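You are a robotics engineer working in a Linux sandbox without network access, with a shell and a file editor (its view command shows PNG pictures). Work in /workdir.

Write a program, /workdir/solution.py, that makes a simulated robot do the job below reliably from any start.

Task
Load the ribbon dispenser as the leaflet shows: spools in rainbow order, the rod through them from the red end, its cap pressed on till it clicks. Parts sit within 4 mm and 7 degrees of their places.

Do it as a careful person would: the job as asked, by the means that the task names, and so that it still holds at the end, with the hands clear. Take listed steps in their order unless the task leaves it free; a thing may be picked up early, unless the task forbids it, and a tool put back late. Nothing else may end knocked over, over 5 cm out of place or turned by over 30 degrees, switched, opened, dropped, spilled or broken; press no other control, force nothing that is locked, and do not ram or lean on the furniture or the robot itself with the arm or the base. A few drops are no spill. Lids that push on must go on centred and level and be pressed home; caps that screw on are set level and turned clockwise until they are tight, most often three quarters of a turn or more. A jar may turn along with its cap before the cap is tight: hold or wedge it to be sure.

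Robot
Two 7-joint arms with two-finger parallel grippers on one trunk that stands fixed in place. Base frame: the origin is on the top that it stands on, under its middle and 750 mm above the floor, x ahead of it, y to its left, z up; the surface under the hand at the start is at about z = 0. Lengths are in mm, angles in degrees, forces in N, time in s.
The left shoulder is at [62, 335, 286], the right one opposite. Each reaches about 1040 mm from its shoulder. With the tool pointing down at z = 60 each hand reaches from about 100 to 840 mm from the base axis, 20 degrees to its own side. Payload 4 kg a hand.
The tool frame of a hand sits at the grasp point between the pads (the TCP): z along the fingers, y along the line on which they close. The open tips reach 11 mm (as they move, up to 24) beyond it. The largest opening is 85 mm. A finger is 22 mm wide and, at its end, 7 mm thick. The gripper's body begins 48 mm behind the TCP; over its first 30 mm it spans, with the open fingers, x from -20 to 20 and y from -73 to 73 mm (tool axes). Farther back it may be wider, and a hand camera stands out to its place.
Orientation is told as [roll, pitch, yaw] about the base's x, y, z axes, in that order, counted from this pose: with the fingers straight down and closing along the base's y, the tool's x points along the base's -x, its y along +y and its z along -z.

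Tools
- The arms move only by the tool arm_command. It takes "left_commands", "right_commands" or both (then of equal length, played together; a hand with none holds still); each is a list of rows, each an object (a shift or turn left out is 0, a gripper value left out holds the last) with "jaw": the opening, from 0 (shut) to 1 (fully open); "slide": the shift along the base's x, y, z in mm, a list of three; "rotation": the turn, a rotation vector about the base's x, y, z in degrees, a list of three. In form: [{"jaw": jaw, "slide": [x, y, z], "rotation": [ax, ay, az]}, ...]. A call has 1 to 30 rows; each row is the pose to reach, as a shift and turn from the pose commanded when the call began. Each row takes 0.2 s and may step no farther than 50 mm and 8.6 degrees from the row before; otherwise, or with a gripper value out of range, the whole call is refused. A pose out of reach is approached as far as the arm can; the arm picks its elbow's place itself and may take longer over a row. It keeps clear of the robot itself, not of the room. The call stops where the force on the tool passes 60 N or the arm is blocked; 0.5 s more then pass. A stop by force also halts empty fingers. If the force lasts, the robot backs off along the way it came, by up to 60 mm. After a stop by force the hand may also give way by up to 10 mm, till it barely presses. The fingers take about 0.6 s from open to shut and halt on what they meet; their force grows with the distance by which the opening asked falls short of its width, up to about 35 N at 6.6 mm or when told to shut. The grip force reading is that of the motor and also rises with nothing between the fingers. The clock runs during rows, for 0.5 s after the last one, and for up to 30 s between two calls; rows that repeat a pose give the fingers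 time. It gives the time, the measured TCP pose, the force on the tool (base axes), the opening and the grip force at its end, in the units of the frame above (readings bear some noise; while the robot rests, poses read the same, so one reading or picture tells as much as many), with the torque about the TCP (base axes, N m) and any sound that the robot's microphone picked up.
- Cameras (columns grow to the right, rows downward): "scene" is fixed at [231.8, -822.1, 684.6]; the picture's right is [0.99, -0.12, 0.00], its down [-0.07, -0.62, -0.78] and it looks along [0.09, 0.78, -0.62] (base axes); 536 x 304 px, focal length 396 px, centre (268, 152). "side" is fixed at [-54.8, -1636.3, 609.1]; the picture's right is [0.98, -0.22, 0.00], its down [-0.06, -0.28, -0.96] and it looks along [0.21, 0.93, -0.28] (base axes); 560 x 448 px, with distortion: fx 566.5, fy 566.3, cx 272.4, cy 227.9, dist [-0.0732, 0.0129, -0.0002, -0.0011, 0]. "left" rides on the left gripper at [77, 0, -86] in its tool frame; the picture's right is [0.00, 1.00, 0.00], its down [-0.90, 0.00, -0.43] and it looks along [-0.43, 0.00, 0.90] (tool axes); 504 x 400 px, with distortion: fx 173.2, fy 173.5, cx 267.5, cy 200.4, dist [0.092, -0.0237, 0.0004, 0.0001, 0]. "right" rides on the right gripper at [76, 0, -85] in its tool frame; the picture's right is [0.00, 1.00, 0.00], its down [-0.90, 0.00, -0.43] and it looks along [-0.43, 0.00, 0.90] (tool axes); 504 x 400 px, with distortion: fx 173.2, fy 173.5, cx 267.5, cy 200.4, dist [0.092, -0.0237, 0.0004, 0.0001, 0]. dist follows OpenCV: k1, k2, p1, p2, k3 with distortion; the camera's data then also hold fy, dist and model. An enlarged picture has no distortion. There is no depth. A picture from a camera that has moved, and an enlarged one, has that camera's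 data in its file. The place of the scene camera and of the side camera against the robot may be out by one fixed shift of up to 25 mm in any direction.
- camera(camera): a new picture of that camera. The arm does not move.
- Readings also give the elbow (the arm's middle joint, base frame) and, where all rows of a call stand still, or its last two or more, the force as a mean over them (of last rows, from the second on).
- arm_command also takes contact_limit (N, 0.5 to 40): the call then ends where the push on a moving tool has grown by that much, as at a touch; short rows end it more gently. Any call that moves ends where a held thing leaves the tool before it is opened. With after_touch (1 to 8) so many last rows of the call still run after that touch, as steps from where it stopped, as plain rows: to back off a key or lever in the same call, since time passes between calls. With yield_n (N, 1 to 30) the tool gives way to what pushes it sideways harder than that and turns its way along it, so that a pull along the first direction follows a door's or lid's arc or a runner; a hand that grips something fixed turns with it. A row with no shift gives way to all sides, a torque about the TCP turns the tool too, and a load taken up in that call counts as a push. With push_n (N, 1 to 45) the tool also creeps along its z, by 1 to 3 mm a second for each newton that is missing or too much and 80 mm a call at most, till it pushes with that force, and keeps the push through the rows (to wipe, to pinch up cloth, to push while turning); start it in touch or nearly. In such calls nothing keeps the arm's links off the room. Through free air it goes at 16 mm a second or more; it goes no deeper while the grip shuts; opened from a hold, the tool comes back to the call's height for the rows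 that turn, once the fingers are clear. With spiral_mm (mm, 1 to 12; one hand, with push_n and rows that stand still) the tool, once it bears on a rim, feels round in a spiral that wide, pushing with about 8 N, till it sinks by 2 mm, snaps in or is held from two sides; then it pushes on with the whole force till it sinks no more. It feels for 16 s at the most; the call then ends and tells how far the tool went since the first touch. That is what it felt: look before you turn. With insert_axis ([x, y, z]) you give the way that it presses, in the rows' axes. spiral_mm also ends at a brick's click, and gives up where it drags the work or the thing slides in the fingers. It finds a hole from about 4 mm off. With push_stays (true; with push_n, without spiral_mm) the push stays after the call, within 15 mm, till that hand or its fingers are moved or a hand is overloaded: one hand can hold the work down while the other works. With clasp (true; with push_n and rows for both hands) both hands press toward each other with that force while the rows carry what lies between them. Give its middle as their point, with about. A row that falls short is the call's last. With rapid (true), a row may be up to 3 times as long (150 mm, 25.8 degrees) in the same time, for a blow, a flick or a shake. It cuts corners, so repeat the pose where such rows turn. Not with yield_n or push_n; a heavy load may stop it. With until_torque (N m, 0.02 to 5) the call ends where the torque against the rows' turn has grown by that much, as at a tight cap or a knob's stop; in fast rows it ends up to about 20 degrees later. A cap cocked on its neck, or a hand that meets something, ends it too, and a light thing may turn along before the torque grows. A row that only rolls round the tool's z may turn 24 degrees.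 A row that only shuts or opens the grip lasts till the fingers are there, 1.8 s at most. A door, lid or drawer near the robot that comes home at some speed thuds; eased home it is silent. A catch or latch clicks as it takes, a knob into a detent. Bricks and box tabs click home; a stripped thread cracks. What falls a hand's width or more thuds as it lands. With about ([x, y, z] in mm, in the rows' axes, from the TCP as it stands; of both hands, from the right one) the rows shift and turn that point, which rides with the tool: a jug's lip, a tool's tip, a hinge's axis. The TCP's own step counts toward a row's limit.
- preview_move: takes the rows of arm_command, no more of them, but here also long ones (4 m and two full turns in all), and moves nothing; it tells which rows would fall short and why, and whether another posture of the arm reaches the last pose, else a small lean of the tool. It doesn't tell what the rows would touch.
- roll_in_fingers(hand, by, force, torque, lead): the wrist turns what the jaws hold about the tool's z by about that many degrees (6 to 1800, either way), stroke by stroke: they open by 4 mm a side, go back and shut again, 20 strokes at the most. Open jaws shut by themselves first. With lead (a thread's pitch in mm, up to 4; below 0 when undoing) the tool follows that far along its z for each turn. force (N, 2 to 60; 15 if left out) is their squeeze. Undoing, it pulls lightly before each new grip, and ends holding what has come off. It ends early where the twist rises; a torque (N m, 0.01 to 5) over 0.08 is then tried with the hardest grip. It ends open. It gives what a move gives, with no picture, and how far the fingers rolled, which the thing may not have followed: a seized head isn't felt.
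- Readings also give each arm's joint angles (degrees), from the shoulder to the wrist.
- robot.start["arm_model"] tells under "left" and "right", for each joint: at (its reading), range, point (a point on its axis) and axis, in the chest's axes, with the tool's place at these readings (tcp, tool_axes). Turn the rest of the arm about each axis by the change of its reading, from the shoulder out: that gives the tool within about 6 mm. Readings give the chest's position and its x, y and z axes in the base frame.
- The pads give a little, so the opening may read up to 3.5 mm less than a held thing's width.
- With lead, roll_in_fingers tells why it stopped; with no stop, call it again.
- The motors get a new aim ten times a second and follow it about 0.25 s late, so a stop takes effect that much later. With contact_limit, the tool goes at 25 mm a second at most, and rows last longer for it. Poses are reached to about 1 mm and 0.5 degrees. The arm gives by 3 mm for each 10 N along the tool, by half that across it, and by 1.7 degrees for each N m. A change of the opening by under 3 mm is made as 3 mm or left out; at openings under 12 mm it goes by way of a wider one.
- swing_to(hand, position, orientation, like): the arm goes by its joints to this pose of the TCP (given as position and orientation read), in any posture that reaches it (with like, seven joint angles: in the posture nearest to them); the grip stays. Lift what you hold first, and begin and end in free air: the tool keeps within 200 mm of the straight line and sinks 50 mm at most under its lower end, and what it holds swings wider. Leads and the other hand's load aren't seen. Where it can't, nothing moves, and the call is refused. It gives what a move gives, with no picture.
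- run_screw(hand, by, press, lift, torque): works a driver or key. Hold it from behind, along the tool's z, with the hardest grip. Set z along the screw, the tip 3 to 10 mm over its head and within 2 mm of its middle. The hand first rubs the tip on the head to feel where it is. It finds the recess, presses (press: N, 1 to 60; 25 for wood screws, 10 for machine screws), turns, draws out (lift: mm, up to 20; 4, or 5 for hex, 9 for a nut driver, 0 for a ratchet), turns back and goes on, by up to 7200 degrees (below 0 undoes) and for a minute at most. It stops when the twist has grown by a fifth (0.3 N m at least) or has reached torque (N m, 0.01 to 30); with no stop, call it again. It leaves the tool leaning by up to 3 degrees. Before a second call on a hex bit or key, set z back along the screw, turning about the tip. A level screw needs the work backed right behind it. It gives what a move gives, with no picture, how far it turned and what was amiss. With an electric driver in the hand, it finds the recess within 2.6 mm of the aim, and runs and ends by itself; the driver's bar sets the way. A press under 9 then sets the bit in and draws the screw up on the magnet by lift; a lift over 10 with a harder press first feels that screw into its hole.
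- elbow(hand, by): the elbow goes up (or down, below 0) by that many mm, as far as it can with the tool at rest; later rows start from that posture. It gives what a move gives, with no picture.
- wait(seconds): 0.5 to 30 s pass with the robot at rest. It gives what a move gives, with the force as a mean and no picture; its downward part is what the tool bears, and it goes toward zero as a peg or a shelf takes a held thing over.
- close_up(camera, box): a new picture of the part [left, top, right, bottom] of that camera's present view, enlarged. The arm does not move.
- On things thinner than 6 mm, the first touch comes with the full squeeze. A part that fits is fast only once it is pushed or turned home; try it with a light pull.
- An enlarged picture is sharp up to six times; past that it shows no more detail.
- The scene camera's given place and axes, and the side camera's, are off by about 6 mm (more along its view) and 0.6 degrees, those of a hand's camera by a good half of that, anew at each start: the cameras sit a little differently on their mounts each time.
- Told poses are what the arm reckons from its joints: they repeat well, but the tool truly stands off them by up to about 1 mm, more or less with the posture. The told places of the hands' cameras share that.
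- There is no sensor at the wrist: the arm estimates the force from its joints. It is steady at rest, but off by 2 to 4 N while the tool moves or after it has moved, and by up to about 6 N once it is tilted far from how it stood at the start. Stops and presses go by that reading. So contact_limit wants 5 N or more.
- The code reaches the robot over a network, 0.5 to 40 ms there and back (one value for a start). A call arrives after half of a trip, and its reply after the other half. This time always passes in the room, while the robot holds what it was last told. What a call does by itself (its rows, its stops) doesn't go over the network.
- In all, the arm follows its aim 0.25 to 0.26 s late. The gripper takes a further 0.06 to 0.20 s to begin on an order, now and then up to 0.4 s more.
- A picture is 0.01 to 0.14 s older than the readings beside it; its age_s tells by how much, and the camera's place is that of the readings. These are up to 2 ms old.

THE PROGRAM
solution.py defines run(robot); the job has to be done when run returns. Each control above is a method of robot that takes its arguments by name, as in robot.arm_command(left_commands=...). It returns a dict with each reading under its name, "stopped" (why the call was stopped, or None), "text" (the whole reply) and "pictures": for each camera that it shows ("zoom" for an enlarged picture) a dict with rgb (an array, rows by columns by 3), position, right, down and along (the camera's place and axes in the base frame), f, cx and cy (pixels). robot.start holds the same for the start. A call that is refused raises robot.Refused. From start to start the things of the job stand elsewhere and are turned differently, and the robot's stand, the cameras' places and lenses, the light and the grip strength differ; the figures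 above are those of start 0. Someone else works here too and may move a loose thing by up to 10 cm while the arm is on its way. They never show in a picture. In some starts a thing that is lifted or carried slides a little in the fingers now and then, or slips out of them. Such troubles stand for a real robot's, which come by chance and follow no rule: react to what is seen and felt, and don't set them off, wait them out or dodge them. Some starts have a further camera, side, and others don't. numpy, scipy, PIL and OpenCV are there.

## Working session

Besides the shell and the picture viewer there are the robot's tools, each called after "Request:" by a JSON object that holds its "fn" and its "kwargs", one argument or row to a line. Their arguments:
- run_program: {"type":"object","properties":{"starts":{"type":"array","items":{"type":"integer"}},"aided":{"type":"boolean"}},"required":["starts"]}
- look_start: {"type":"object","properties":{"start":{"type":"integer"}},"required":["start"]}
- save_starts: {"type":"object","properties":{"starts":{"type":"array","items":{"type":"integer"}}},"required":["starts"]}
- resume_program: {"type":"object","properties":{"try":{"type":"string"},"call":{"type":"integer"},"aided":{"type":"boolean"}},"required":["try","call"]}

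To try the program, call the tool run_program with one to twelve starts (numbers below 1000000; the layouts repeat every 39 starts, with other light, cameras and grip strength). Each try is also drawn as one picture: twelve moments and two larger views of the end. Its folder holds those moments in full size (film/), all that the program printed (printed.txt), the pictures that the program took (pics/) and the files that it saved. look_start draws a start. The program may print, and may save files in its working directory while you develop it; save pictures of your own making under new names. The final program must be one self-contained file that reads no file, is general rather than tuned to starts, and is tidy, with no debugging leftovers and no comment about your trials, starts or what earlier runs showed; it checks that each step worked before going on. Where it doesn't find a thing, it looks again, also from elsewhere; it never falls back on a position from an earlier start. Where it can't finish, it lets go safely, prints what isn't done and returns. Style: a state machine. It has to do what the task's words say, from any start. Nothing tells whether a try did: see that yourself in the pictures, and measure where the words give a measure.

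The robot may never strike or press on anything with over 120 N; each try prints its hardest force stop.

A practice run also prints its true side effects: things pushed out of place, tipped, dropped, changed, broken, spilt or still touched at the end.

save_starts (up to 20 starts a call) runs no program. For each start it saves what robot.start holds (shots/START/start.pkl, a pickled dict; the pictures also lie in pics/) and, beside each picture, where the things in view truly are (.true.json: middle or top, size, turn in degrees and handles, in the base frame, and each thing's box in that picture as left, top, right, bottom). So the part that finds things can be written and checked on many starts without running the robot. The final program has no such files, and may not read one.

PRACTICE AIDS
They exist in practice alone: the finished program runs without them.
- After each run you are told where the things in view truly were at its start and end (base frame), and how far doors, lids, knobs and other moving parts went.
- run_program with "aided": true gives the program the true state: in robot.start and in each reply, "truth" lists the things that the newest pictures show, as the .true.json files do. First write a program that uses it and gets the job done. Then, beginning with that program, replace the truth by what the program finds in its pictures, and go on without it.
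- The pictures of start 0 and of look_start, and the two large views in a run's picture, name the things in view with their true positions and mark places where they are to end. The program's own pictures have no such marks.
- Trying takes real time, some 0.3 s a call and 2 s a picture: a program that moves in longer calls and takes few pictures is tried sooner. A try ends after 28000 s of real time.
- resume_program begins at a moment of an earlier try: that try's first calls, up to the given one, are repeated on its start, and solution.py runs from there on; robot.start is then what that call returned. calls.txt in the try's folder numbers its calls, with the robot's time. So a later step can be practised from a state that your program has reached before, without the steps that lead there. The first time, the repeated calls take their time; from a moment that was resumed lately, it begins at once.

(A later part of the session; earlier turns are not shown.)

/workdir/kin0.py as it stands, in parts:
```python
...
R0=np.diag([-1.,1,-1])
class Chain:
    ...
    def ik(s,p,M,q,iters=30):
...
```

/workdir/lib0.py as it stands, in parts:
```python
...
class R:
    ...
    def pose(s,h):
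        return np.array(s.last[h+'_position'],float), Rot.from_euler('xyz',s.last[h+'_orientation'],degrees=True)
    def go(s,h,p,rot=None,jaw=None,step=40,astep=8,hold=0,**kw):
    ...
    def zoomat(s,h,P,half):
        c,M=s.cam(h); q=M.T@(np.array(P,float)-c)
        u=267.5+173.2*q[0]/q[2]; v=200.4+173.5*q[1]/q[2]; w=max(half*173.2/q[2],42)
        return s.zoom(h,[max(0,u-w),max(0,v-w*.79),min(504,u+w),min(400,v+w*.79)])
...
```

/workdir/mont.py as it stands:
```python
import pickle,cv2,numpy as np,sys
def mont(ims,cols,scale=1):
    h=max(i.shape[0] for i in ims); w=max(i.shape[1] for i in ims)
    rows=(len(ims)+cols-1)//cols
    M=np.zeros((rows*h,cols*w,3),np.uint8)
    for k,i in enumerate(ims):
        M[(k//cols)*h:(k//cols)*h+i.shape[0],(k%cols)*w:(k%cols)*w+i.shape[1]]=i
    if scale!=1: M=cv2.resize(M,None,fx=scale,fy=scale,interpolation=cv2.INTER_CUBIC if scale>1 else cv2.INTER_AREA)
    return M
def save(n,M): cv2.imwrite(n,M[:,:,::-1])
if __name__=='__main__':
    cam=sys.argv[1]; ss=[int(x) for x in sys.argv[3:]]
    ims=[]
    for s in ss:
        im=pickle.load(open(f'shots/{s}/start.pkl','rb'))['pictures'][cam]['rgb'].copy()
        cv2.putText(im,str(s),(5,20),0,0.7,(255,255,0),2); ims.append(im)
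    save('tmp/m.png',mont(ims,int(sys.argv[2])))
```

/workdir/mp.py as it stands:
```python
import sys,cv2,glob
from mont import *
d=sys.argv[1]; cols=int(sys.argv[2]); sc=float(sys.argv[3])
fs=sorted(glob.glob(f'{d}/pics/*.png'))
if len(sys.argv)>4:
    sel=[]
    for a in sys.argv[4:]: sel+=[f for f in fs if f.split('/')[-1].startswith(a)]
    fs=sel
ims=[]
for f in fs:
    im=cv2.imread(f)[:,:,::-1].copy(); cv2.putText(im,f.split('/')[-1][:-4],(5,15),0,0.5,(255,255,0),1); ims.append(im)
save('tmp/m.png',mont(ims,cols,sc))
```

Request:
{"fn": "run_program", "kwargs": {
  "starts": [0]
}}

```text
start 0: the program ran to its end; ended at 53 s after 30 calls; force stops 0; side effects: none; picture: runs/006_start0/film.png
truly, at the start (base frame, mm): ribbon dispenser middle [332.0, -74.0, 29.0], turned -78.0 degrees; red spool middle [180.0, -294.0, 11.0], turned 172.0 degrees; orange spool middle [266.0, 184.0, 11.0], turned -171.0 degrees; yellow spool middle [156.0, -207.0, 11.0], turned 126.0 degrees; green spool middle [128.0, 25.0, 11.0], turned 19.0 degrees; teal spool middle [414.0, 193.0, 11.0], turned 48.0 degrees; blue spool middle [358.0, -367.0, 11.0], turned 161.0 degrees; purple spool middle [287.0, 341.0, 11.0], turned -46.0 degrees; pink spool middle [439.0, -328.0, 11.0], turned 64.0 degrees; wooden rod middle [445.0, -50.0, 28.0], turned -168.0 degrees; end cap middle [446.0, -232.0, 13.0], turned 15.0 degrees; leaflet middle [639.0, -9.0, 133.0], turned -78.0 degrees; rod rest middle [442.0, -35.0, 15.0], turned -78.0 degrees; flameless candle middle [501.0, -709.0, 32.0], turned -79.0 degrees
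truly, at the end (base frame, mm): ribbon dispenser middle [332.0, -74.0, 29.0], turned -78.0 degrees; red spool middle [180.0, -294.0, 11.0], turned 172.0 degrees; orange spool middle [266.0, 184.0, 11.0], turned -171.0 degrees; yellow spool middle [156.0, -207.0, 11.0], turned 126.0 degrees; green spool middle [128.0, 25.0, 11.0], turned 19.0 degrees; teal spool middle [414.0, 193.0, 11.0], turned 48.0 degrees; blue spool middle [358.0, -367.0, 11.0], turned 161.0 degrees; purple spool middle [287.0, 341.0, 11.0], turned -46.0 degrees; pink spool middle [439.0, -328.0, 11.0], turned 64.0 degrees; wooden rod middle [445.0, -50.0, 28.0], turned -168.0 degrees; end cap middle [446.0, -232.0, 13.0], turned 15.0 degrees; rod rest middle [442.0, -35.0, 15.0], turned -78.0 degrees; leaflet middle [639.0, -9.0, 133.0], turned -78.0 degrees
8.9] vs minnorm [-2.5  0.7 -4.3  0.2  1.8 -0.2 -2.9] dt 0.9 wall 0.6 [-0.4, -0.2, 0.9]
left [300, 100, 180] [0, -30, -90] -> [300.2, 99.8, 179.8] [0.3, -30.1, -89.9] dq [ 0.7 -0.2  0.7  0.4 -0.8  0.3  0.6] moved 132.0 dt 8.1 wall 4.4 None fkerr [-0.2  0.  -0. ] [128.0, 331.0, 701.1]
go left [300, 100, 110] -> [298.9, 100.7, 109.6] [0.0, -30.1, -90.1] q [-8.2, 25.6, -32.6, 139.8, 115.7, -16.2, 131.7] vs minnorm [-7.1  1.9 -9.3 -0.3  6.4  3.9 -6.2] dt 0.9 wall 0.8 [-1.7, -0.8, 2.7]
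go left [300, 100, 180] -> [299.6, 100.3, 180.1] [0.3, -29.9, -90.0] q [1.2, 9.6, -18.1, 134.4, 132.8, -35.3, 110.0] vs minnorm [ 4.5 -0.6  5.3  0.  -0.8 -1.   0.9] dt 1.0 wall 0.6 [-2.8, 0.4, 0.2]
refused it found no way there; nothing moved
go left [350, 200, 100] -> [349.7, 201.2, 100.1] [0.1, -30.2, -90.0] q [-16.1, 27.1, -13.7, 133.9, 129.8, -31.9, 139.7] vs minnorm [-0.3  0.1  0.1 -0.2  0.6 -0.5 -0.1] dt 1.3 wall 0.8 [-1.7, 0.0, 1.3]
go left [350, 200, 200] -> [349.3, 201.0, 200.3] [0.3, -29.8, -90.0] q [-12.9, 10.7, -8.9, 126.7, 142.8, -51.2, 119.9] vs minnorm [ 0.2 -0.2  0.4  0.   0.4 -0.1 -0.2] dt 1.1 wall 0.7 [-2.5, -0.2, 0.3]
left [350, 250, 300] [0, 0, 0] -> [350.1, 250.0, 300.0] [-0.1, 0.1, 0.0] dq [ 1.7 -2.9  5.   0.  -3.2 -0.9  4.2] moved 122.0 dt 6.7 wall 3.7 None fkerr [-0.5  0.2 -0.3] [49.1, 245.9, 698.0]
right [350, -150, 200] [0, 0, 0] -> [349.8, -150.4, 200.0] [-0.2, -0.1, -0.2] dq [ 0.4  0.7  0.9 -0.  -0.5  0.4  0.5] moved 44.0 dt 2.7 wall 2.1 None fkerr [0.4 0.5 0.2] [68.0, -111.8, 646.2]
left [330, 130, 260] [0, -50, -90] -> [329.8, 130.1, 259.9] [-0.1, -50.0, -90.0] dq [-0.4  0.1 -0.3  0.1  0.1 -0.  -0. ] moved 132.0 dt 7.4 wall 4.3 None fkerr [-0.1  0.5 -0.2] [129.1, 358.9, 700.1]
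pic 0.9117753505706787
go right [350, -150, 200] -> [350.2, -149.8, 200.3] [0.3, 0.0, 0.3] q [90.7, 31.2, 85.8, 116.2, -34.8, 65.7, -169.5] vs minnorm [ 0.2  1.   1.5  0.1 -1.2  0.9  1.8] dt 1.3 wall 0.8 [0.2, -1.2, 0.9]
zoom 0.6454348564147949
go right [350, -150, 200] -> [350.3, -149.5, 199.8] [0.3, -0.1, 90.0] q [79.0, 18.2, 60.4, 115.6, -19.1, 56.9, -99.1] vs minnorm [ 0.1  0.5  0.4 -0.3 -0.6  0.5  0.8] dt 3.5 wall 2.0 [-0.5, -1.2, -0.3]
zoom 0.5298871994018555
go right [350, -150, 200] -> [350.6, -149.3, 200.1] [0.3, 0.2, 179.8] q [63.9, 13.7, 38.9, 115.3, -10.2, 54.3, -20.0] vs minnorm [-0.   0.  -0.4 -0.2  0.4 -0.  -0.6] dt 3.6 wall 2.0 [0.9, -0.8, 0.4]
zoom 0.6285786628723145
{'stopped': None, 'text': 'every row is in reach', 'every row is in reach': '', 'pictures': {}}
```

```bash
cd /workdir; grep -v '^\(left\|right\)_\|^chest' runs/006_start0/printed.txt | head -16 | cut -c1-260; python3 - <<'E'
import pickle
from mont import *
L=pickle.load(open('runs/006_start0/log.pkl','rb'))
ims=[]
for p,r,gap,z in L:
    im=z['rgb'].copy(); M=r@np.diag([-1,1,-1.])
    def pr(v):
        d=p+M@np.array(v,float)-z['position']; return (int(z['cx']+z['f']*(d@z['right'])/(d@z['along'])),int(z['cy']+z['f']*(d@z['down'])/(d@z['along'])))
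    for zz in range(-200,30,20): cv2.circle(im,pr([0,0,zz]),2,(255,0,0) if zz else (0,255,0),-1)
    cv2.circle(im,pr([76,0,-85]),2,(0,255,255),-1)
    ims.append(im[::-1,::-1])
save('tmp/m.png',mont(ims[0::2]+ims[1::2],3))
E
```

```text
left [350, 200, 300] [0, 0, 0] -> [349.5, 200.1, 300.2] [0.0, 0.1, -0.2] dq [-0.3  0.  -0.2 -0.1 -0.1  0.1  0.4] moved 50.0 dt 3.0 wall 2.1 None fkerr [0.7 0.4 0. ] [82.9, 333.9, 705.9]
time_s: 3.0
left [350, 200, 300] [0, 0, 0] -> [349.6, 199.6, 300.1] [0.0, 0.2, -0.2] dq [ 4.7 -0.4  5.3 -0.1 -0.7  0.1  1. ] moved 23.0 dt 1.7 wall 0.9 None fkerr [0.8 0.7 0.4] [88.0, 343.0, 706.0]
go left [350, 200, 220] -> [350.1, 199.5, 219.5] [0.0, 0.1, -0.2] q [-12.4, 11.5, -42.3, 114.7, 9.1, 57.2, 145.9] vs minnorm [-2.8  0.6 -3.6 -0.   1.2  0.  -1.4] dt 1.1 wall 0.7 [-0.9, -1.7, 0.9]
go left [350, 200, 300] -> [350.3, 200.7, 300.1] [0.0, -0.2, -0.1] q [-16.1, 4.7, -42.7, 104.4, 3.4, 72.0, 152.6] vs minnorm [-0.2 -0.4  0.1  0.3 -0.1 -0.3  0.3] dt 0.9 wall 1.0 [0.5, -0.2, -1.0]
go left [350, 200, 300] -> [350.2, 200.5, 299.7] [0.0, 0.0, -0.2] q [-16.0, 4.9, -42.7, 104.3, 3.5, 72.1, 152.5] vs minnorm [-0.1 -0.2  0.1  0.2 -0.  -0.2  0.2] dt 2.7 wall 1.7 [-0.2, -0.4, -0.7]
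left [350, 200, 300] [0, 0, 0] -> [350.2, 200.5, 299.7] [0.0, 0.0, -0.2] dq [-0.6  0.1 -0.5  0.   0.1 -0.   0.2] moved 1.0 dt 0.8 wall 0.4 None fkerr [0.3 0.3 0.2] [88.2, 344.8, 705.0]
left [350, 205, 300] [0, 0, 0] -> [349.9, 205.3, 299.5] [0.0, 0.0, -0.2] dq [ 0.1 -0.1  0.1  0.1  0.  -0.1  0.2] moved 1.0 dt 0.8 wall 0.5 None fkerr [-0.   0.1  0.3] [84.8, 345.0, 705.9]
left [300, 250, 150] [0, 60, 0] -> [300.5, 249.6, 149.9] [0.1, 60.1, 0.0] dq [-2.   0.4 -3.5 -0.2  1.3 -0.1 -2.2] moved 46.0 dt 2.8 wall 1.9 None fkerr [-0.3  0.2  0. ] [385.2, 311.0, 552.0]
go left [300, 250, 80] -> [299.3, 250.1, 79.7] [0.1, 60.3, -0.1] q [-2.3, 60.6, -18.5, 91.3, 2.1, 89.1, 162.6] vs minnorm [ -7.    1.8 -11.5  -0.3   6.1  -0.1  -8.2] dt 0.9 wall 0.7 [1.2, 0.1, 1.2]
go left [300, 250, 150] -> [299.9, 250.6, 150.5] [0.1, 59.8, 0.0] q [-5.6, 53.3, -24.3, 91.9, 1.9, 96.0, 158.9] vs minnorm [-2.5  0.7 -4.3  0.2  1.8 -0.2 -2.9] dt 0.9 wall 0.6 [-0.4, -0.2, 0.9]
left [300, 100, 180] [0, -30, -90] -> [300.2, 99.8, 179.8] [0.3, -30.1, -89.9] dq [ 0.7 -0.2  0.7  0.4 -0.8  0.3  0.6] moved 132.0 dt 8.1 wall 4.4 None fkerr [-0.2  0.  -0. ] [128.0, 331.0, 701.1]
go left [300, 100, 110] -> [298.9, 100.7, 109.6] [0.0, -30.1, -90.1] q [-8.2, 25.6, -32.6, 139.8, 115.7, -16.2, 131.7] vs minnorm [-7.1  1.9 -9.3 -0.3  6.4  3.9 -6.2] dt 0.9 wall 0.8 [-1.7, -0.8, 2.7]
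go left [300, 100, 180] -> [299.6, 100.3, 180.1] [0.3, -29.9, -90.0] q [1.2, 9.6, -18.1, 134.4, 132.8, -35.3, 110.0] vs minnorm [ 4.5 -0.6  5.3  0.  -0.8 -1.   0.9] dt 1.0 wall 0.6 [-2.8, 0.4, 0.2]
refused it found no way there; nothing moved
go left [350, 200, 100] -> [349.7, 201.2, 100.1] [0.1, -30.2, -90.0] q [-16.1, 27.1, -13.7, 133.9, 129.8, -31.9, 139.7] vs minnorm [-0.3  0.1  0.1 -0.2  0.6 -0.5 -0.1] dt 1.3 wall 0.8 [-1.7, 0.0, 1.3]
```

View /workdir/tmp/m.png

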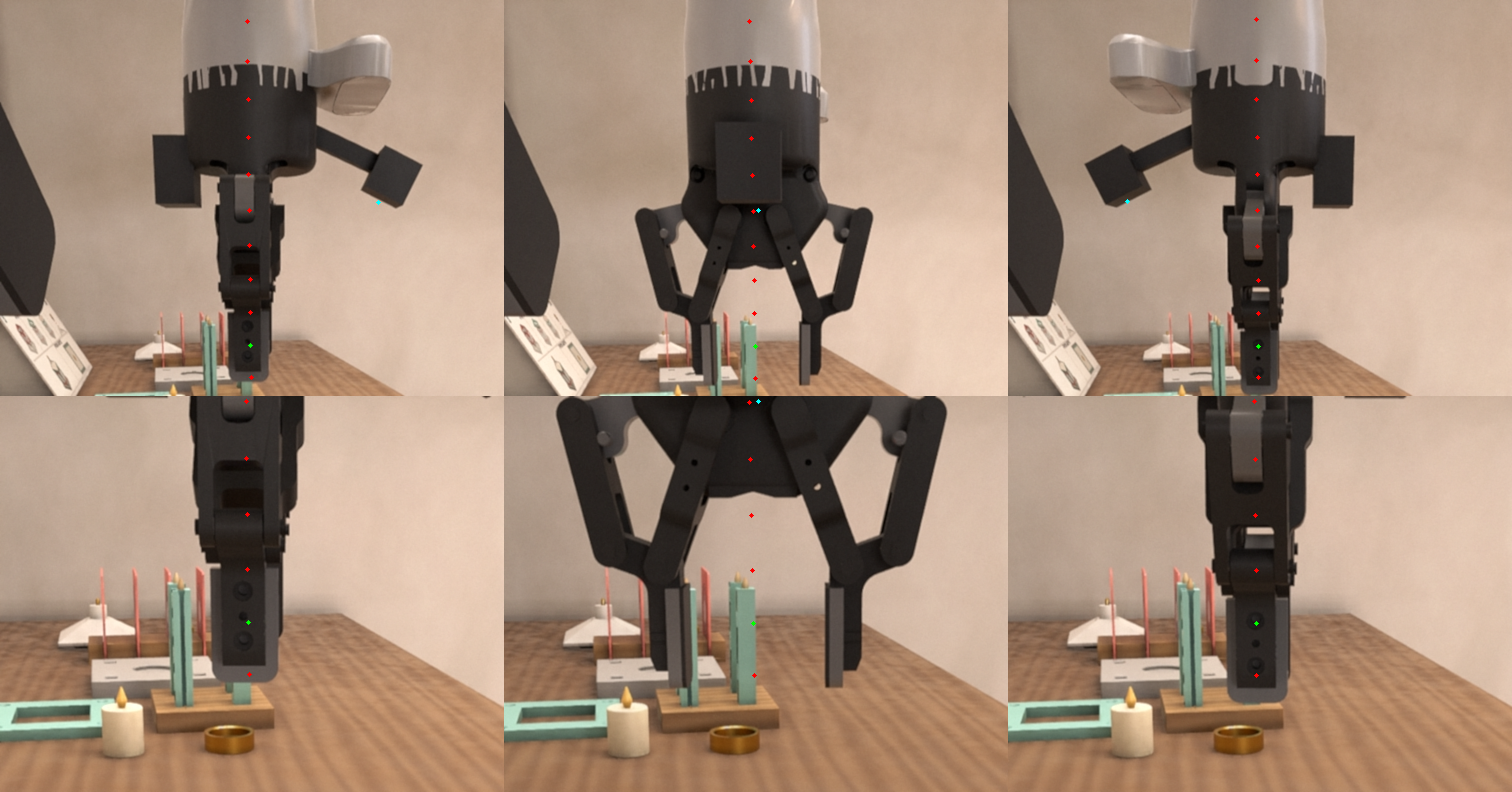

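```bash
cd /workdir; cat >> kin0.py <<'E'
class X(R):
    def __init__(s,robot):
        super().__init__(robot); st=robot.start; s.rng=np.random.default_rng(0); s.log=[]
        s.C={h:Chain(st['arm_model'][h],st['chest position'],st['chest axes']) for h in('left','right')}
    def sw(s,h,p,o):
        c=s.C[h]; M=Rot.from_euler('xyz',o,degrees=True).as_matrix()@R0; q0=np.array(s.last[h+'_joint angles'])
        q,ok,P=c.ik(np.array(p,float),M,q0+s.rng.normal(0,50,(300,7)))
        cost=-P[:,3,2]+0.5*np.abs(q-q0).max(1)+1e4*~ok+3*np.maximum(0,np.abs(P[:,3,1])-380)+5*np.maximum(0,np.maximum(c.lo+15-q,q-c.hi+15)).sum(1); like=q[np.argmin(cost)]
        try: s.last=s.r.swing_to(hand=h,position=list(map(float,p)),orientation=list(map(float,o)),like=like.tolist())
        except s.r.Refused as e: print('refused',e); s.go(h,p,o); return
        s.cmd[h]=s.pose(h)
        if s.last['stopped']: print(s.last['stopped'])
    def say(s,h,tag,name=None):
        L=s.last; extra=[l for l in L['text'].split('\n') if not l.startswith(('left_','right_','chest','time_s','left joints','right joints'))]
        print(tag,L['time_s'],L[h+'_position'],L[h+'_orientation'],'F',L[h+'_force'],'gap',L[h+'_finger_gap'],L[h+'_finger_force'],extra)
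    def shot(s,h,P,half,names=()):
        o=s.zoomat(h,P,half); s.log.append((h,s.pose(h)[0],s.pose(h)[1].as_matrix(),o['pictures']['zoom']))
        for t in o.get('truth',[]):
            if any(n in t['name'] for n in names): print('   truth',t['name'],t['centre'],t['yaw'],t['tilt'])
def TM(o): return Rot.from_euler('xyz',o,degrees=True).as_matrix()@R0
E
cat lib0.py kin0.py > solution.py; cat >> solution.py <<'E'
import pickle
def run(robot):
    np.set_printoptions(precision=1,suppress=True,linewidth=150)
    r=X(robot); up=np.array([0,0,1.])
    n=np.array([.866,0,-.5]); hh=np.array([.5,0,.866])
    D=np.array([283.6,2.7,0])
    def pick(h,name,xy,yaw,zc,g,op):
        o=[0,60,yaw]; M=TM(o); p=np.array([*xy,zc])-M@g
        r.sw(h,p+up*70,o); r.go(h,p+up*70,o,jaw=op,hold=2); r.shot(h,[*xy,zc],60)
        r.go(h,p,o,step=25,hold=1); r.say(h,'down'); r.go(h,p,o,jaw=0,hold=1); r.say(h,'shut')
        r.go(h,p+up*80,o,step=25,hold=1); r.say(h,'lift'); r.shot(h,[*xy,zc+80],45,[name])
    for name,xy,yaw,sy,py in [('purple',(157,153),0,95.7,90),('teal',(322,264),20,68.75,-90)]:
        g=-10.5*n+12*hh
        pick('left',name,xy,yaw,11,g,.8)
        o=[0,-30,py]; p=D+[0,sy,46]-TM(o)@g
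        r.sw('left',p+up*60,o); r.shot('left',D+[0,sy,80],80,[name])
        r.go('left',p,o,step=15,hold=1); r.say('left','in'); r.shot('left',D+[0,sy,46],60,[name,'disp'])
        r.go('left',p,o,jaw=.72,hold=2); r.go('left',p+up*80,o,step=25); r.say('left','out'); r.shot('left',D+[0,sy,41],60,[name,'disp'])
    # rod
    K=np.array([399.2,131,28]); o=[0,0,90]; p=K+up*12
    r.sw('left',p+up*80,o); r.go('left',p+up*80,o,jaw=.55,hold=2); r.go('left',p,o,step=25,hold=1); r.go('left',p,o,jaw=0,hold=1); r.say('left','rod')
    r.go('left',p+up*70,o,step=20); r.shot('left',K+up*70,100,['rod'])
    t=np.array([D[0],D[1]+120.5+269.5+12,41+12]); r.go('left',t+up*57,o,step=30); r.go('left',t,o,step=20,hold=1)
    E=D+[0,120,41]; oo=[0,-10,60]; r.sw('right',E+[-10,-60,130],oo); r.shot('right',E,60,['rod'])
    for d in (40,130,230,266):
        r.go('left',t-[0,d,0],o,step=10,contact_limit=10); r.say('left','push %d'%d); r.shot('right',E,100,['rod','disp','teal','purple'])
        if d==130: r.sw('right',[300,-200,250],[0,0,30])
    g=-9*n+12*hh
    pick('right','cap',(238,-244),-45,12.5,g,.55)
    o=[0,-30,90]; p=D+[0,-120.5-12.5-45,41]-TM(o)@g
    r.sw('right',p+up*60,o); r.go('right',p,o,step=20,hold=1); r.shot('right',D+[0,-140,41],60,['cap','rod','disp'])
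    r.go('right',p+[0,36,0],o,step=5,contact_limit=10); r.say('right','cap'); 
    for k in range(8):
        r.go('right',r.cmd['right'][0]+[0,3,0],o,hold=2); r.say('right','press'); print(r.last['left_position'],r.last['left_force'])
        if abs(r.last['right_force'][1])>28: break
    r.shot('right',D+[0,-140,41],60,['cap','rod','disp'])
    r.go('right',r.pose('right')[0],o,jaw=.5,hold=2); r.go('right',r.pose('right')[0]+up*100,o)
    r.go('left',r.cmd['left'][0],jaw=.5,hold=2); r.go('left',r.cmd['left'][0]+up*100)
    r.shot('right',D+[0,-120,41],60,['cap','rod','disp']);r.shot('left',D+[0,120,41],60)
    r.sw('right',[330,-120,250],[0,-60,-180+20]); r.shot('right',[0,0,150],300)
    pickle.dump(r.log,open('log.pkl','wb'))
E
cat > ml.py <<'E'
import pickle,sys
from mont import *
L=pickle.load(open(sys.argv[1]+'/log.pkl','rb')); cols=int(sys.argv[2]); sc=float(sys.argv[3]); sel=[int(a) for a in sys.argv[4:]] or range(len(L))
ims=[]
for i in sel:
    im=L[i][3]['rgb'].copy(); cv2.putText(im,str(i),(5,20),0,0.7,(255,255,0),2); ims.append(im)
save('tmp/m.png',mont(ims,cols,sc))
E
```

```text
(no output)
```

Request:
{"fn": "run_program", "kwargs": {
  "starts": [23],
  "aided": true
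}}

```text
start 23: the program ran to its end; ended at 127 s after 78 calls; force stops 0; side effects: none; picture: runs/007_start23/film.png
truly, at the start (base frame, mm): ribbon dispenser middle [284.0, 3.0, 29.0], turned -90.0 degrees; red spool middle [486.0, -294.0, 11.0], turned -83.0 degrees; orange spool middle [465.0, 269.0, 11.0], turned 63.0 degrees; yellow spool middle [195.0, -350.0, 11.0], turned -97.0 degrees; green spool middle [290.0, 378.0, 11.0], turned 154.0 degrees; teal spool middle [322.0, 264.0, 11.0], turned 124.0 degrees; blue spool middle [358.0, -294.0, 11.0], turned -31.0 degrees; purple spool middle [157.0, 153.0, 11.0], turned 113.0 degrees; pink spool middle [308.0, -215.0, 11.0], turned -80.0 degrees; wooden rod middle [399.0, 3.0, 28.0], turned 180.0 degrees; end cap middle [238.0, -244.0, 13.0], turned -57.0 degrees; leaflet middle [597.0, 2.0, 133.0], turned -90.0 degrees; rod rest middle [399.0, 18.0, 15.0], turned -90.0 degrees
truly, at the end (base frame, mm): ribbon dispenser middle [285.0, -26.0, 29.0], turned -90.0 degrees; red spool middle [486.0, -294.0, 11.0], turned -83.0 degrees; orange spool middle [465.0, 269.0, 11.0], turned 63.0 degrees; yellow spool middle [195.0, -350.0, 11.0], turned -97.0 degrees; green spool middle [290.0, 378.0, 11.0], turned 154.0 degrees; teal spool middle [285.0, 43.0, 39.0], turned 0.0 degrees; blue spool middle [358.0, -294.0, 11.0], turned -31.0 degrees; purple spool middle [285.0, 70.0, 39.0], turned -180.0 degrees; pink spool middle [308.0, -215.0, 11.0], turned -80.0 degrees; wooden rod middle [284.0, 10.0, 38.0], turned 7.0 degrees; end cap middle [304.0, -119.0, 40.0], turned -7.0 degrees; rod rest middle [399.0, 18.0, 15.0], turned -90.0 degrees; leaflet middle [597.0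, 2.0, 133.0], turned -90.0 degrees
.0] 2.0 90
   truth rod rest [399.0, 18.0, 15.0] -90.0 0
push 266 83.0 [283.6, 138.1, 52.9] [0.0, -0.1, 90.2] F [-1.3, -1.1, 0.6] gap 23.6 24.7 []
   truth ribbon dispenser [285.0, -26.0, 29.0] -90.0 0
   truth teal spool [285.0, 43.0, 39.0] 0.0 90
   truth purple spool [285.0, 70.0, 39.0] -180.0 90
   truth wooden rod [285.0, 10.0, 40.0] 2.0 90
   truth rod rest [399.0, 18.0, 15.0] -90.0 0
down 97.4 [246.1, -252.3, 21.3] [0.2, 59.8, -45.1] F [-2.7, -0.7, 1.1] gap 47.2 0.0 []
shut 98.8 [246.2, -252.3, 21.1] [0.2, 59.7, -45.1] F [-2.8, -0.7, 1.1] gap 23.6 25.1 []
lift 100.3 [246.0, -252.0, 101.7] [0.3, 59.8, -45.1] F [-0.7, -1.8, -2.2] gap 23.6 24.8 []
   truth end cap [238.0, -243.0, 93.0] -57.0 0
refused it found no way there; nothing moved
   truth ribbon dispenser [285.0, -26.0, 29.0] -90.0 0
   truth wooden rod [285.0, 10.0, 40.0] 2.0 90
   truth end cap [284.0, -175.0, 73.0] 1.0 90
   truth rod rest [399.0, 18.0, 15.0] -90.0 0
cap 109.2 [285.5, -147.8, 83.4] [0.4, -29.9, 89.7] F [-0.3, -2.2, 0.3] gap 23.6 24.1 []
press 110.3 [285.1, -145.0, 83.2] [0.4, -30.0, 89.7] F [-0.4, -2.1, 0.5] gap 23.6 24.8 []
[283.7, 138.5, 53.0] [-0.9, -1.0, 1.2]
press 111.5 [284.6, -141.8, 83.3] [0.4, -30.0, 89.7] F [0.4, -2.2, 0.3] gap 23.6 24.6 []
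[283.7, 138.5, 53.0] [-1.1, -1.0, 1.2]
press 112.6 [284.8, -138.7, 83.3] [0.4, -30.0, 89.7] F [-0.4, -2.8, 0.8] gap 23.6 24.6 []
[283.7, 138.5, 53.0] [-1.3, -0.8, 1.2]
press 113.7 [284.8, -135.9, 83.2] [0.4, -30.0, 89.7] F [-0.7, -3.0, 0.4] gap 23.6 25.2 []
[283.7, 138.4, 53.0] [-1.1, -0.9, 1.4]
press 114.8 [284.8, -133.2, 83.0] [0.4, -30.0, 89.7] F [-1.4, -2.9, 0.1] gap 23.6 24.8 []
[283.7, 138.5, 53.0] [-1.3, -0.8, 1.1]
press 116.0 [285.2, -130.5, 83.0] [0.4, -30.0, 89.7] F [-2.0, -3.1, 0.0] gap 23.6 24.7 []
[283.7, 138.5, 53.0] [-1.2, -1.0, 1.4]
press 117.1 [285.0, -127.2, 82.6] [0.4, -30.0, 89.7] F [-1.6, -2.2, 0.4] gap 23.6 25.0 []
[283.7, 138.5, 53.0] [-1.1, -0.8, 1.2]
press 118.3 [285.6, -124.0, 83.5] [0.4, -30.0, 89.7] F [-1.5, -1.8, 0.1] gap 23.6 25.2 []
[283.7, 138.4, 53.0] [-1.2, -0.9, 0.9]
   truth ribbon dispenser [285.0, -26.0, 29.0] -90.0 0
   truth wooden rod [285.0, 10.0, 40.0] 2.0 90
   truth end cap [285.0, -115.0, 73.0] 1.0 90
   truth rod rest [399.0, 18.0, 15.0] -90.0 0
   truth ribbon dispenser [285.0, -26.0, 29.0] -90.0 0
   truth wooden rod [284.0, 10.0, 38.0] 7.0 91
   truth end cap [304.0, -119.0, 40.0] -7.0 107
   truth rod rest [399.0, 18.0, 15.0] -90.0 0
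refused it found no way there; nothing moved
```

```bash
cd /workdir; grep -v 'rod rest' runs/007_start23/printed.txt | head -42 | cut -c1-200; python3 ml.py runs/007_start23 4 0.8 0 1 2 3 4 7 8 9 10 11 12 14 15 16 17 18
```

```text
down 4.8 [169.4, 153.7, 21.6] [-0.2, 60.0, 0.1] F [-2.4, -0.6, 2.0] gap 68.4 0.1 []
shut 6.4 [169.4, 153.7, 21.3] [-0.1, 60.0, 0.1] F [-2.4, -0.5, 2.0] gap 50.0 25.7 []
lift 7.9 [169.7, 152.9, 101.5] [-0.1, 60.0, 0.1] F [-1.9, 0.3, 0.7] gap 50.0 24.9 []
   truth purple spool [157.0, 152.0, 91.0] 113.0 0
   truth purple spool [284.0, 97.0, 105.0] -180.0 90
in 18.6 [283.7, 88.6, 58.7] [0.2, -30.1, 89.7] F [-0.7, -0.9, 1.8] gap 50.0 24.4 []
   truth ribbon dispenser [286.0, 1.0, 29.0] -92.0 0
   truth purple spool [284.0, 98.0, 46.0] 180.0 90
out 21.5 [283.5, 87.8, 138.5] [0.1, -30.0, 90.0] F [-1.4, -0.1, -2.1] gap 61.2 0.0 []
   truth ribbon dispenser [286.0, 1.0, 29.0] -92.0 0
   truth purple spool [289.0, 97.0, 40.0] 178.0 90
down 33.5 [333.5, 268.0, 21.1] [-0.4, 59.9, 19.6] F [-1.5, 0.7, 1.4] gap 68.0 0.1 []
shut 35.1 [333.5, 268.0, 20.9] [-0.4, 59.8, 19.6] F [-1.6, 0.5, 1.6] gap 49.2 24.4 []
lift 36.6 [333.7, 267.8, 101.7] [-0.4, 59.8, 19.6] F [-1.1, 0.8, 1.0] gap 49.2 24.3 []
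   truth teal spool [322.0, 264.0, 92.0] 124.0 0
refused it found no way there; nothing moved
   truth teal spool [283.0, 74.0, 107.0] 0.0 88
in 42.3 [284.9, 80.3, 59.5] [0.4, -30.1, -90.6] F [0.2, -2.8, 5.2] gap 49.2 24.8 []
   truth ribbon dispenser [286.0, 3.0, 29.0] -91.0 0
   truth teal spool [285.0, 72.0, 48.0] 0.0 88
out 45.4 [284.2, 82.4, 137.9] [0.1, -29.7, -90.0] F [-0.3, 0.6, -0.4] gap 61.2 0.0 []
   truth ribbon dispenser [286.0, 3.0, 29.0] -91.0 0
   truth teal spool [288.0, 72.0, 39.0] -1.0 90
rod 56.5 [399.9, 131.0, 39.9] [0.0, 0.1, 90.3] F [-1.9, 0.2, 1.2] gap 23.6 24.7 []
   truth wooden rod [399.0, 3.0, 98.0] 0.0 90
   truth wooden rod [284.0, 277.0, 41.0] 1.0 90
push 40 67.5 [284.6, 364.0, 54.0] [0.0, 0.1, 90.4] F [-0.7, 0.3, -0.3] gap 23.6 24.8 []
   truth ribbon dispenser [287.0, -25.0, 29.0] -91.0 0
   truth teal spool [289.0, 45.0, 39.0] -1.0 90
   truth purple spool [289.0, 72.0, 39.0] 179.0 90
   truth wooden rod [286.0, 236.0, 43.0] -2.0 90
push 130 71.7 [283.4, 274.5, 53.4] [0.0, -0.2, 90.3] F [0.1, 0.3, 0.1] gap 23.6 25.0 []
   truth ribbon dispenser [286.0, -26.0, 29.0] -90.0 0
   truth teal spool [286.0, 43.0, 39.0] 0.0 90
   truth purple spool [286.0, 70.0, 39.0] 180.0 90
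   truth wooden rod [285.0, 146.0, 41.0] 2.0 90
push 230 81.0 [283.2, 174.4, 53.3] [0.0, -0.2, 90.2] F [-2.7, -0.6, 1.5] gap 23.6 25.3 []
   truth ribbon dispenser [285.0, -26.0, 29.0] -90.0 0
   truth teal spool [285.0, 43.0, 39.0] 0.0 90
   truth purple spool [285.0, 70.0, 39.0] -180.0 90
   truth wooden rod [284.0, 46.0, 40.0] 2.0 90
push 266 83.0 [283.6, 138.1, 52.9] [0.0, -0.1, 90.2] F [-1.3, -1.1, 0.6] gap 23.6 24.7 []
```

View /workdir/tmp/m.png

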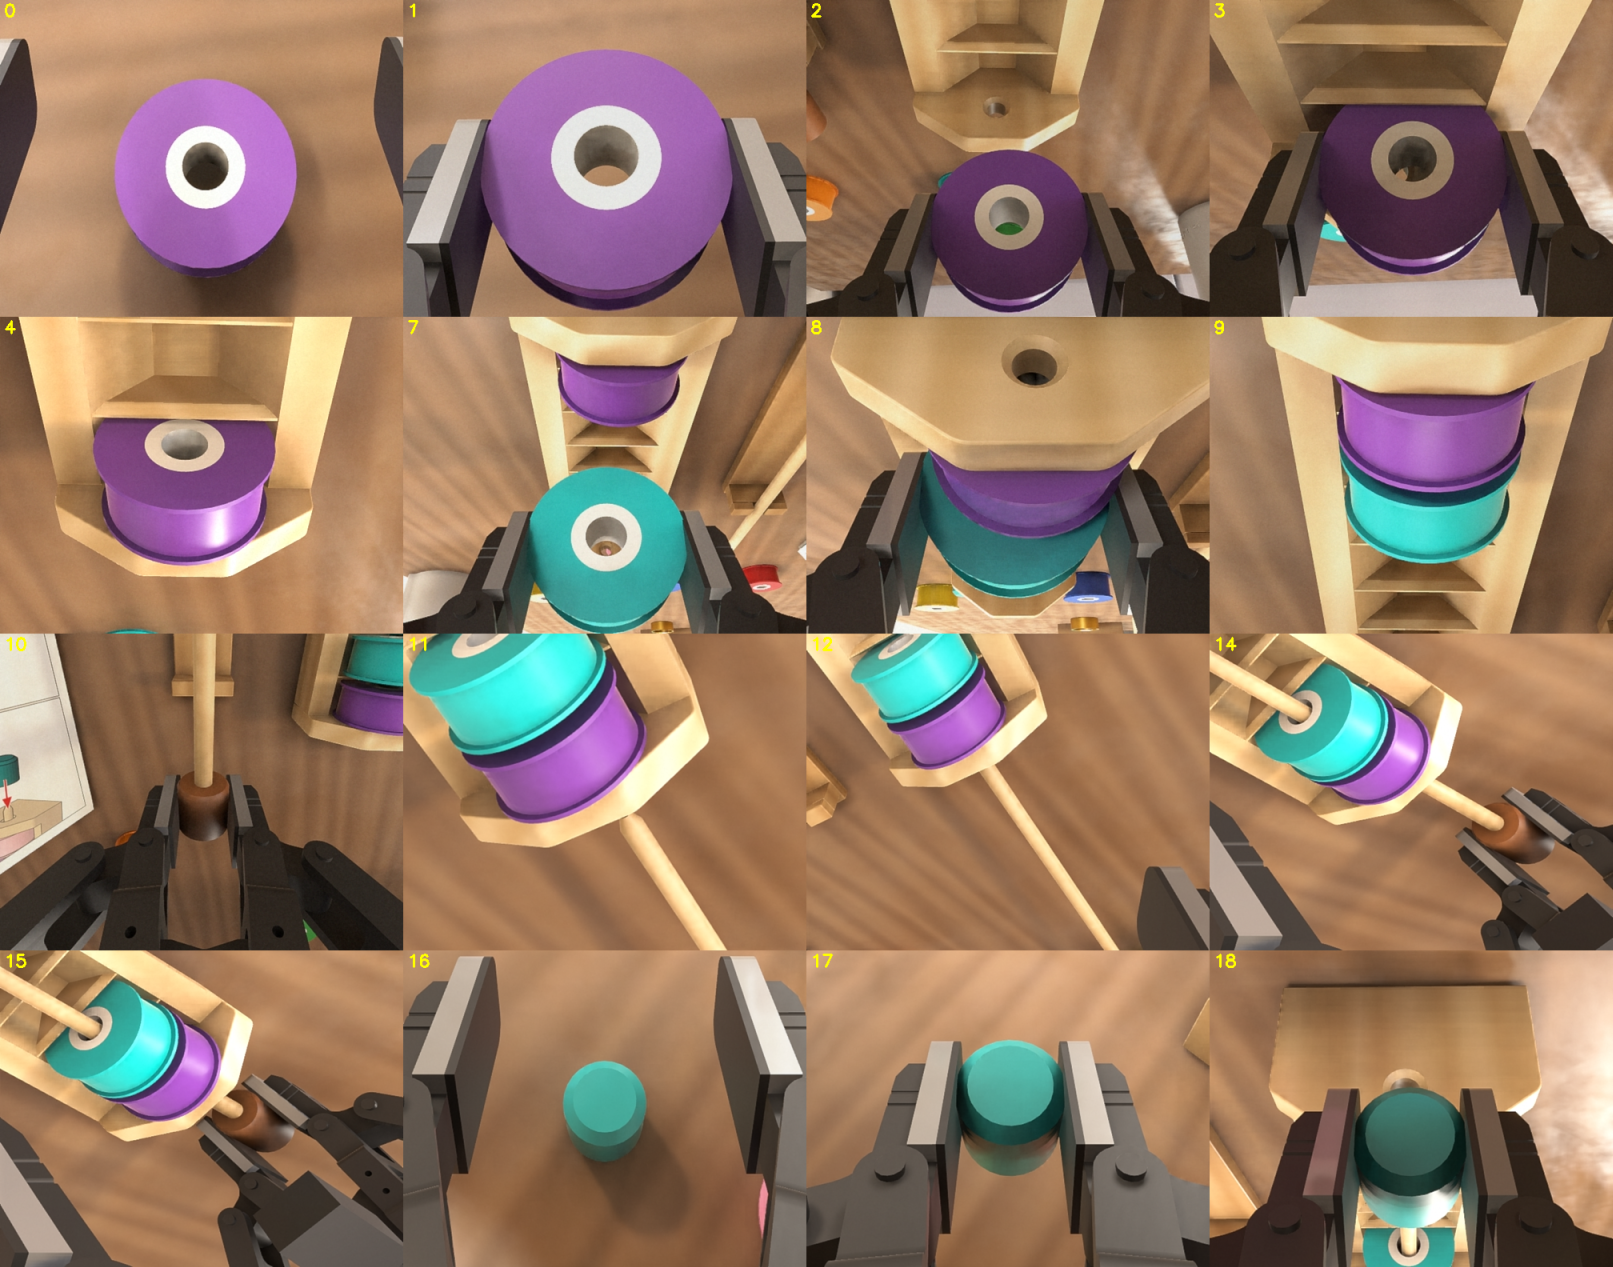

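```bash
cd /workdir
python3 - <<'E'
import pickle,numpy as np
from mont import *
def ray(s,cam,uv):
    p=pickle.load(open(f'shots/{s}/start.pkl','rb'))['pictures'][cam]
    d=p['along']+p['right']*(uv[0]-p['cx'])/p['f']+p['down']*(uv[1]-p['cy'])/p['f']; return p['position'],d/np.linalg.norm(d)
def tri(rs):
    A=sum(np.eye(3)-np.outer(d,d) for c,d in rs); b=sum((np.eye(3)-np.outer(d,d))@c for c,d in rs); P=np.linalg.solve(A,b)
    return P.round(),[round(np.linalg.norm(np.cross(P-c,d))) for c,d in rs]
off={2:(1072,0),3:(0,304),12:(0,608),15:(536,608),19:(0,912),21:(536,912)}
lo={2:(1375,240),3:(158,447),12:(292,858),15:(825,840),19:(262,1160),21:(903,1165)}
di={2:(1402,277),3:(132,450),12:(322,873),15:(853,868),19:(292,1182),21:(922,1197)}
up={2:(1607,162),3:(72,304),12:(535,780),15:(1071,715),19:(480,1005),21:(1071,1075)}
f=lambda D:[ray(s,'scene',np.array(D[s])-off[s]) for s in D]
print(tri(f(lo)),tri(f(di)))
N=[np.cross(a[1],b[1]) for a,b in zip(f(lo),f(up))]; N=[n/np.linalg.norm(n) for n in N]; d=np.linalg.svd(N)[2][-1]; print(d)
P=tri(f(lo))[0]; d=d*np.sign(d[2])
ims=[]
for s,cam in [(23,'scene'),(1,'scene'),(3,'scene'),(12,'scene'),(0,'side'),(1,'side')]:
    p=pickle.load(open(f'shots/{s}/start.pkl','rb'))['pictures'][cam]; im=p['rgb'].copy()
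    for Q in [P+d*t for t in range(0,1100,100)]+[np.array([0,0,z]) for z in (0,50,100)]:
        v=Q-p['position']
        if v@p['along']>50: cv2.circle(im,(int(p['cx']+p['f']*(v@p['right'])/(v@p['along'])),int(p['cy']+p['f']*(v@p['down'])/(v@p['along']))),2,(255,0,0),-1)
    ims.append(im)
save('tmp/m.png',mont(ims,3))
E
```

```text
(array([  5.,  10., 137.]), [8, 25, 13, 13, 9, 17]) (array([-83.,   3., 135.]), [8, 5, 10, 5, 13, 17])
[ 0.25476543 -0.02791701 -0.96659982]
```

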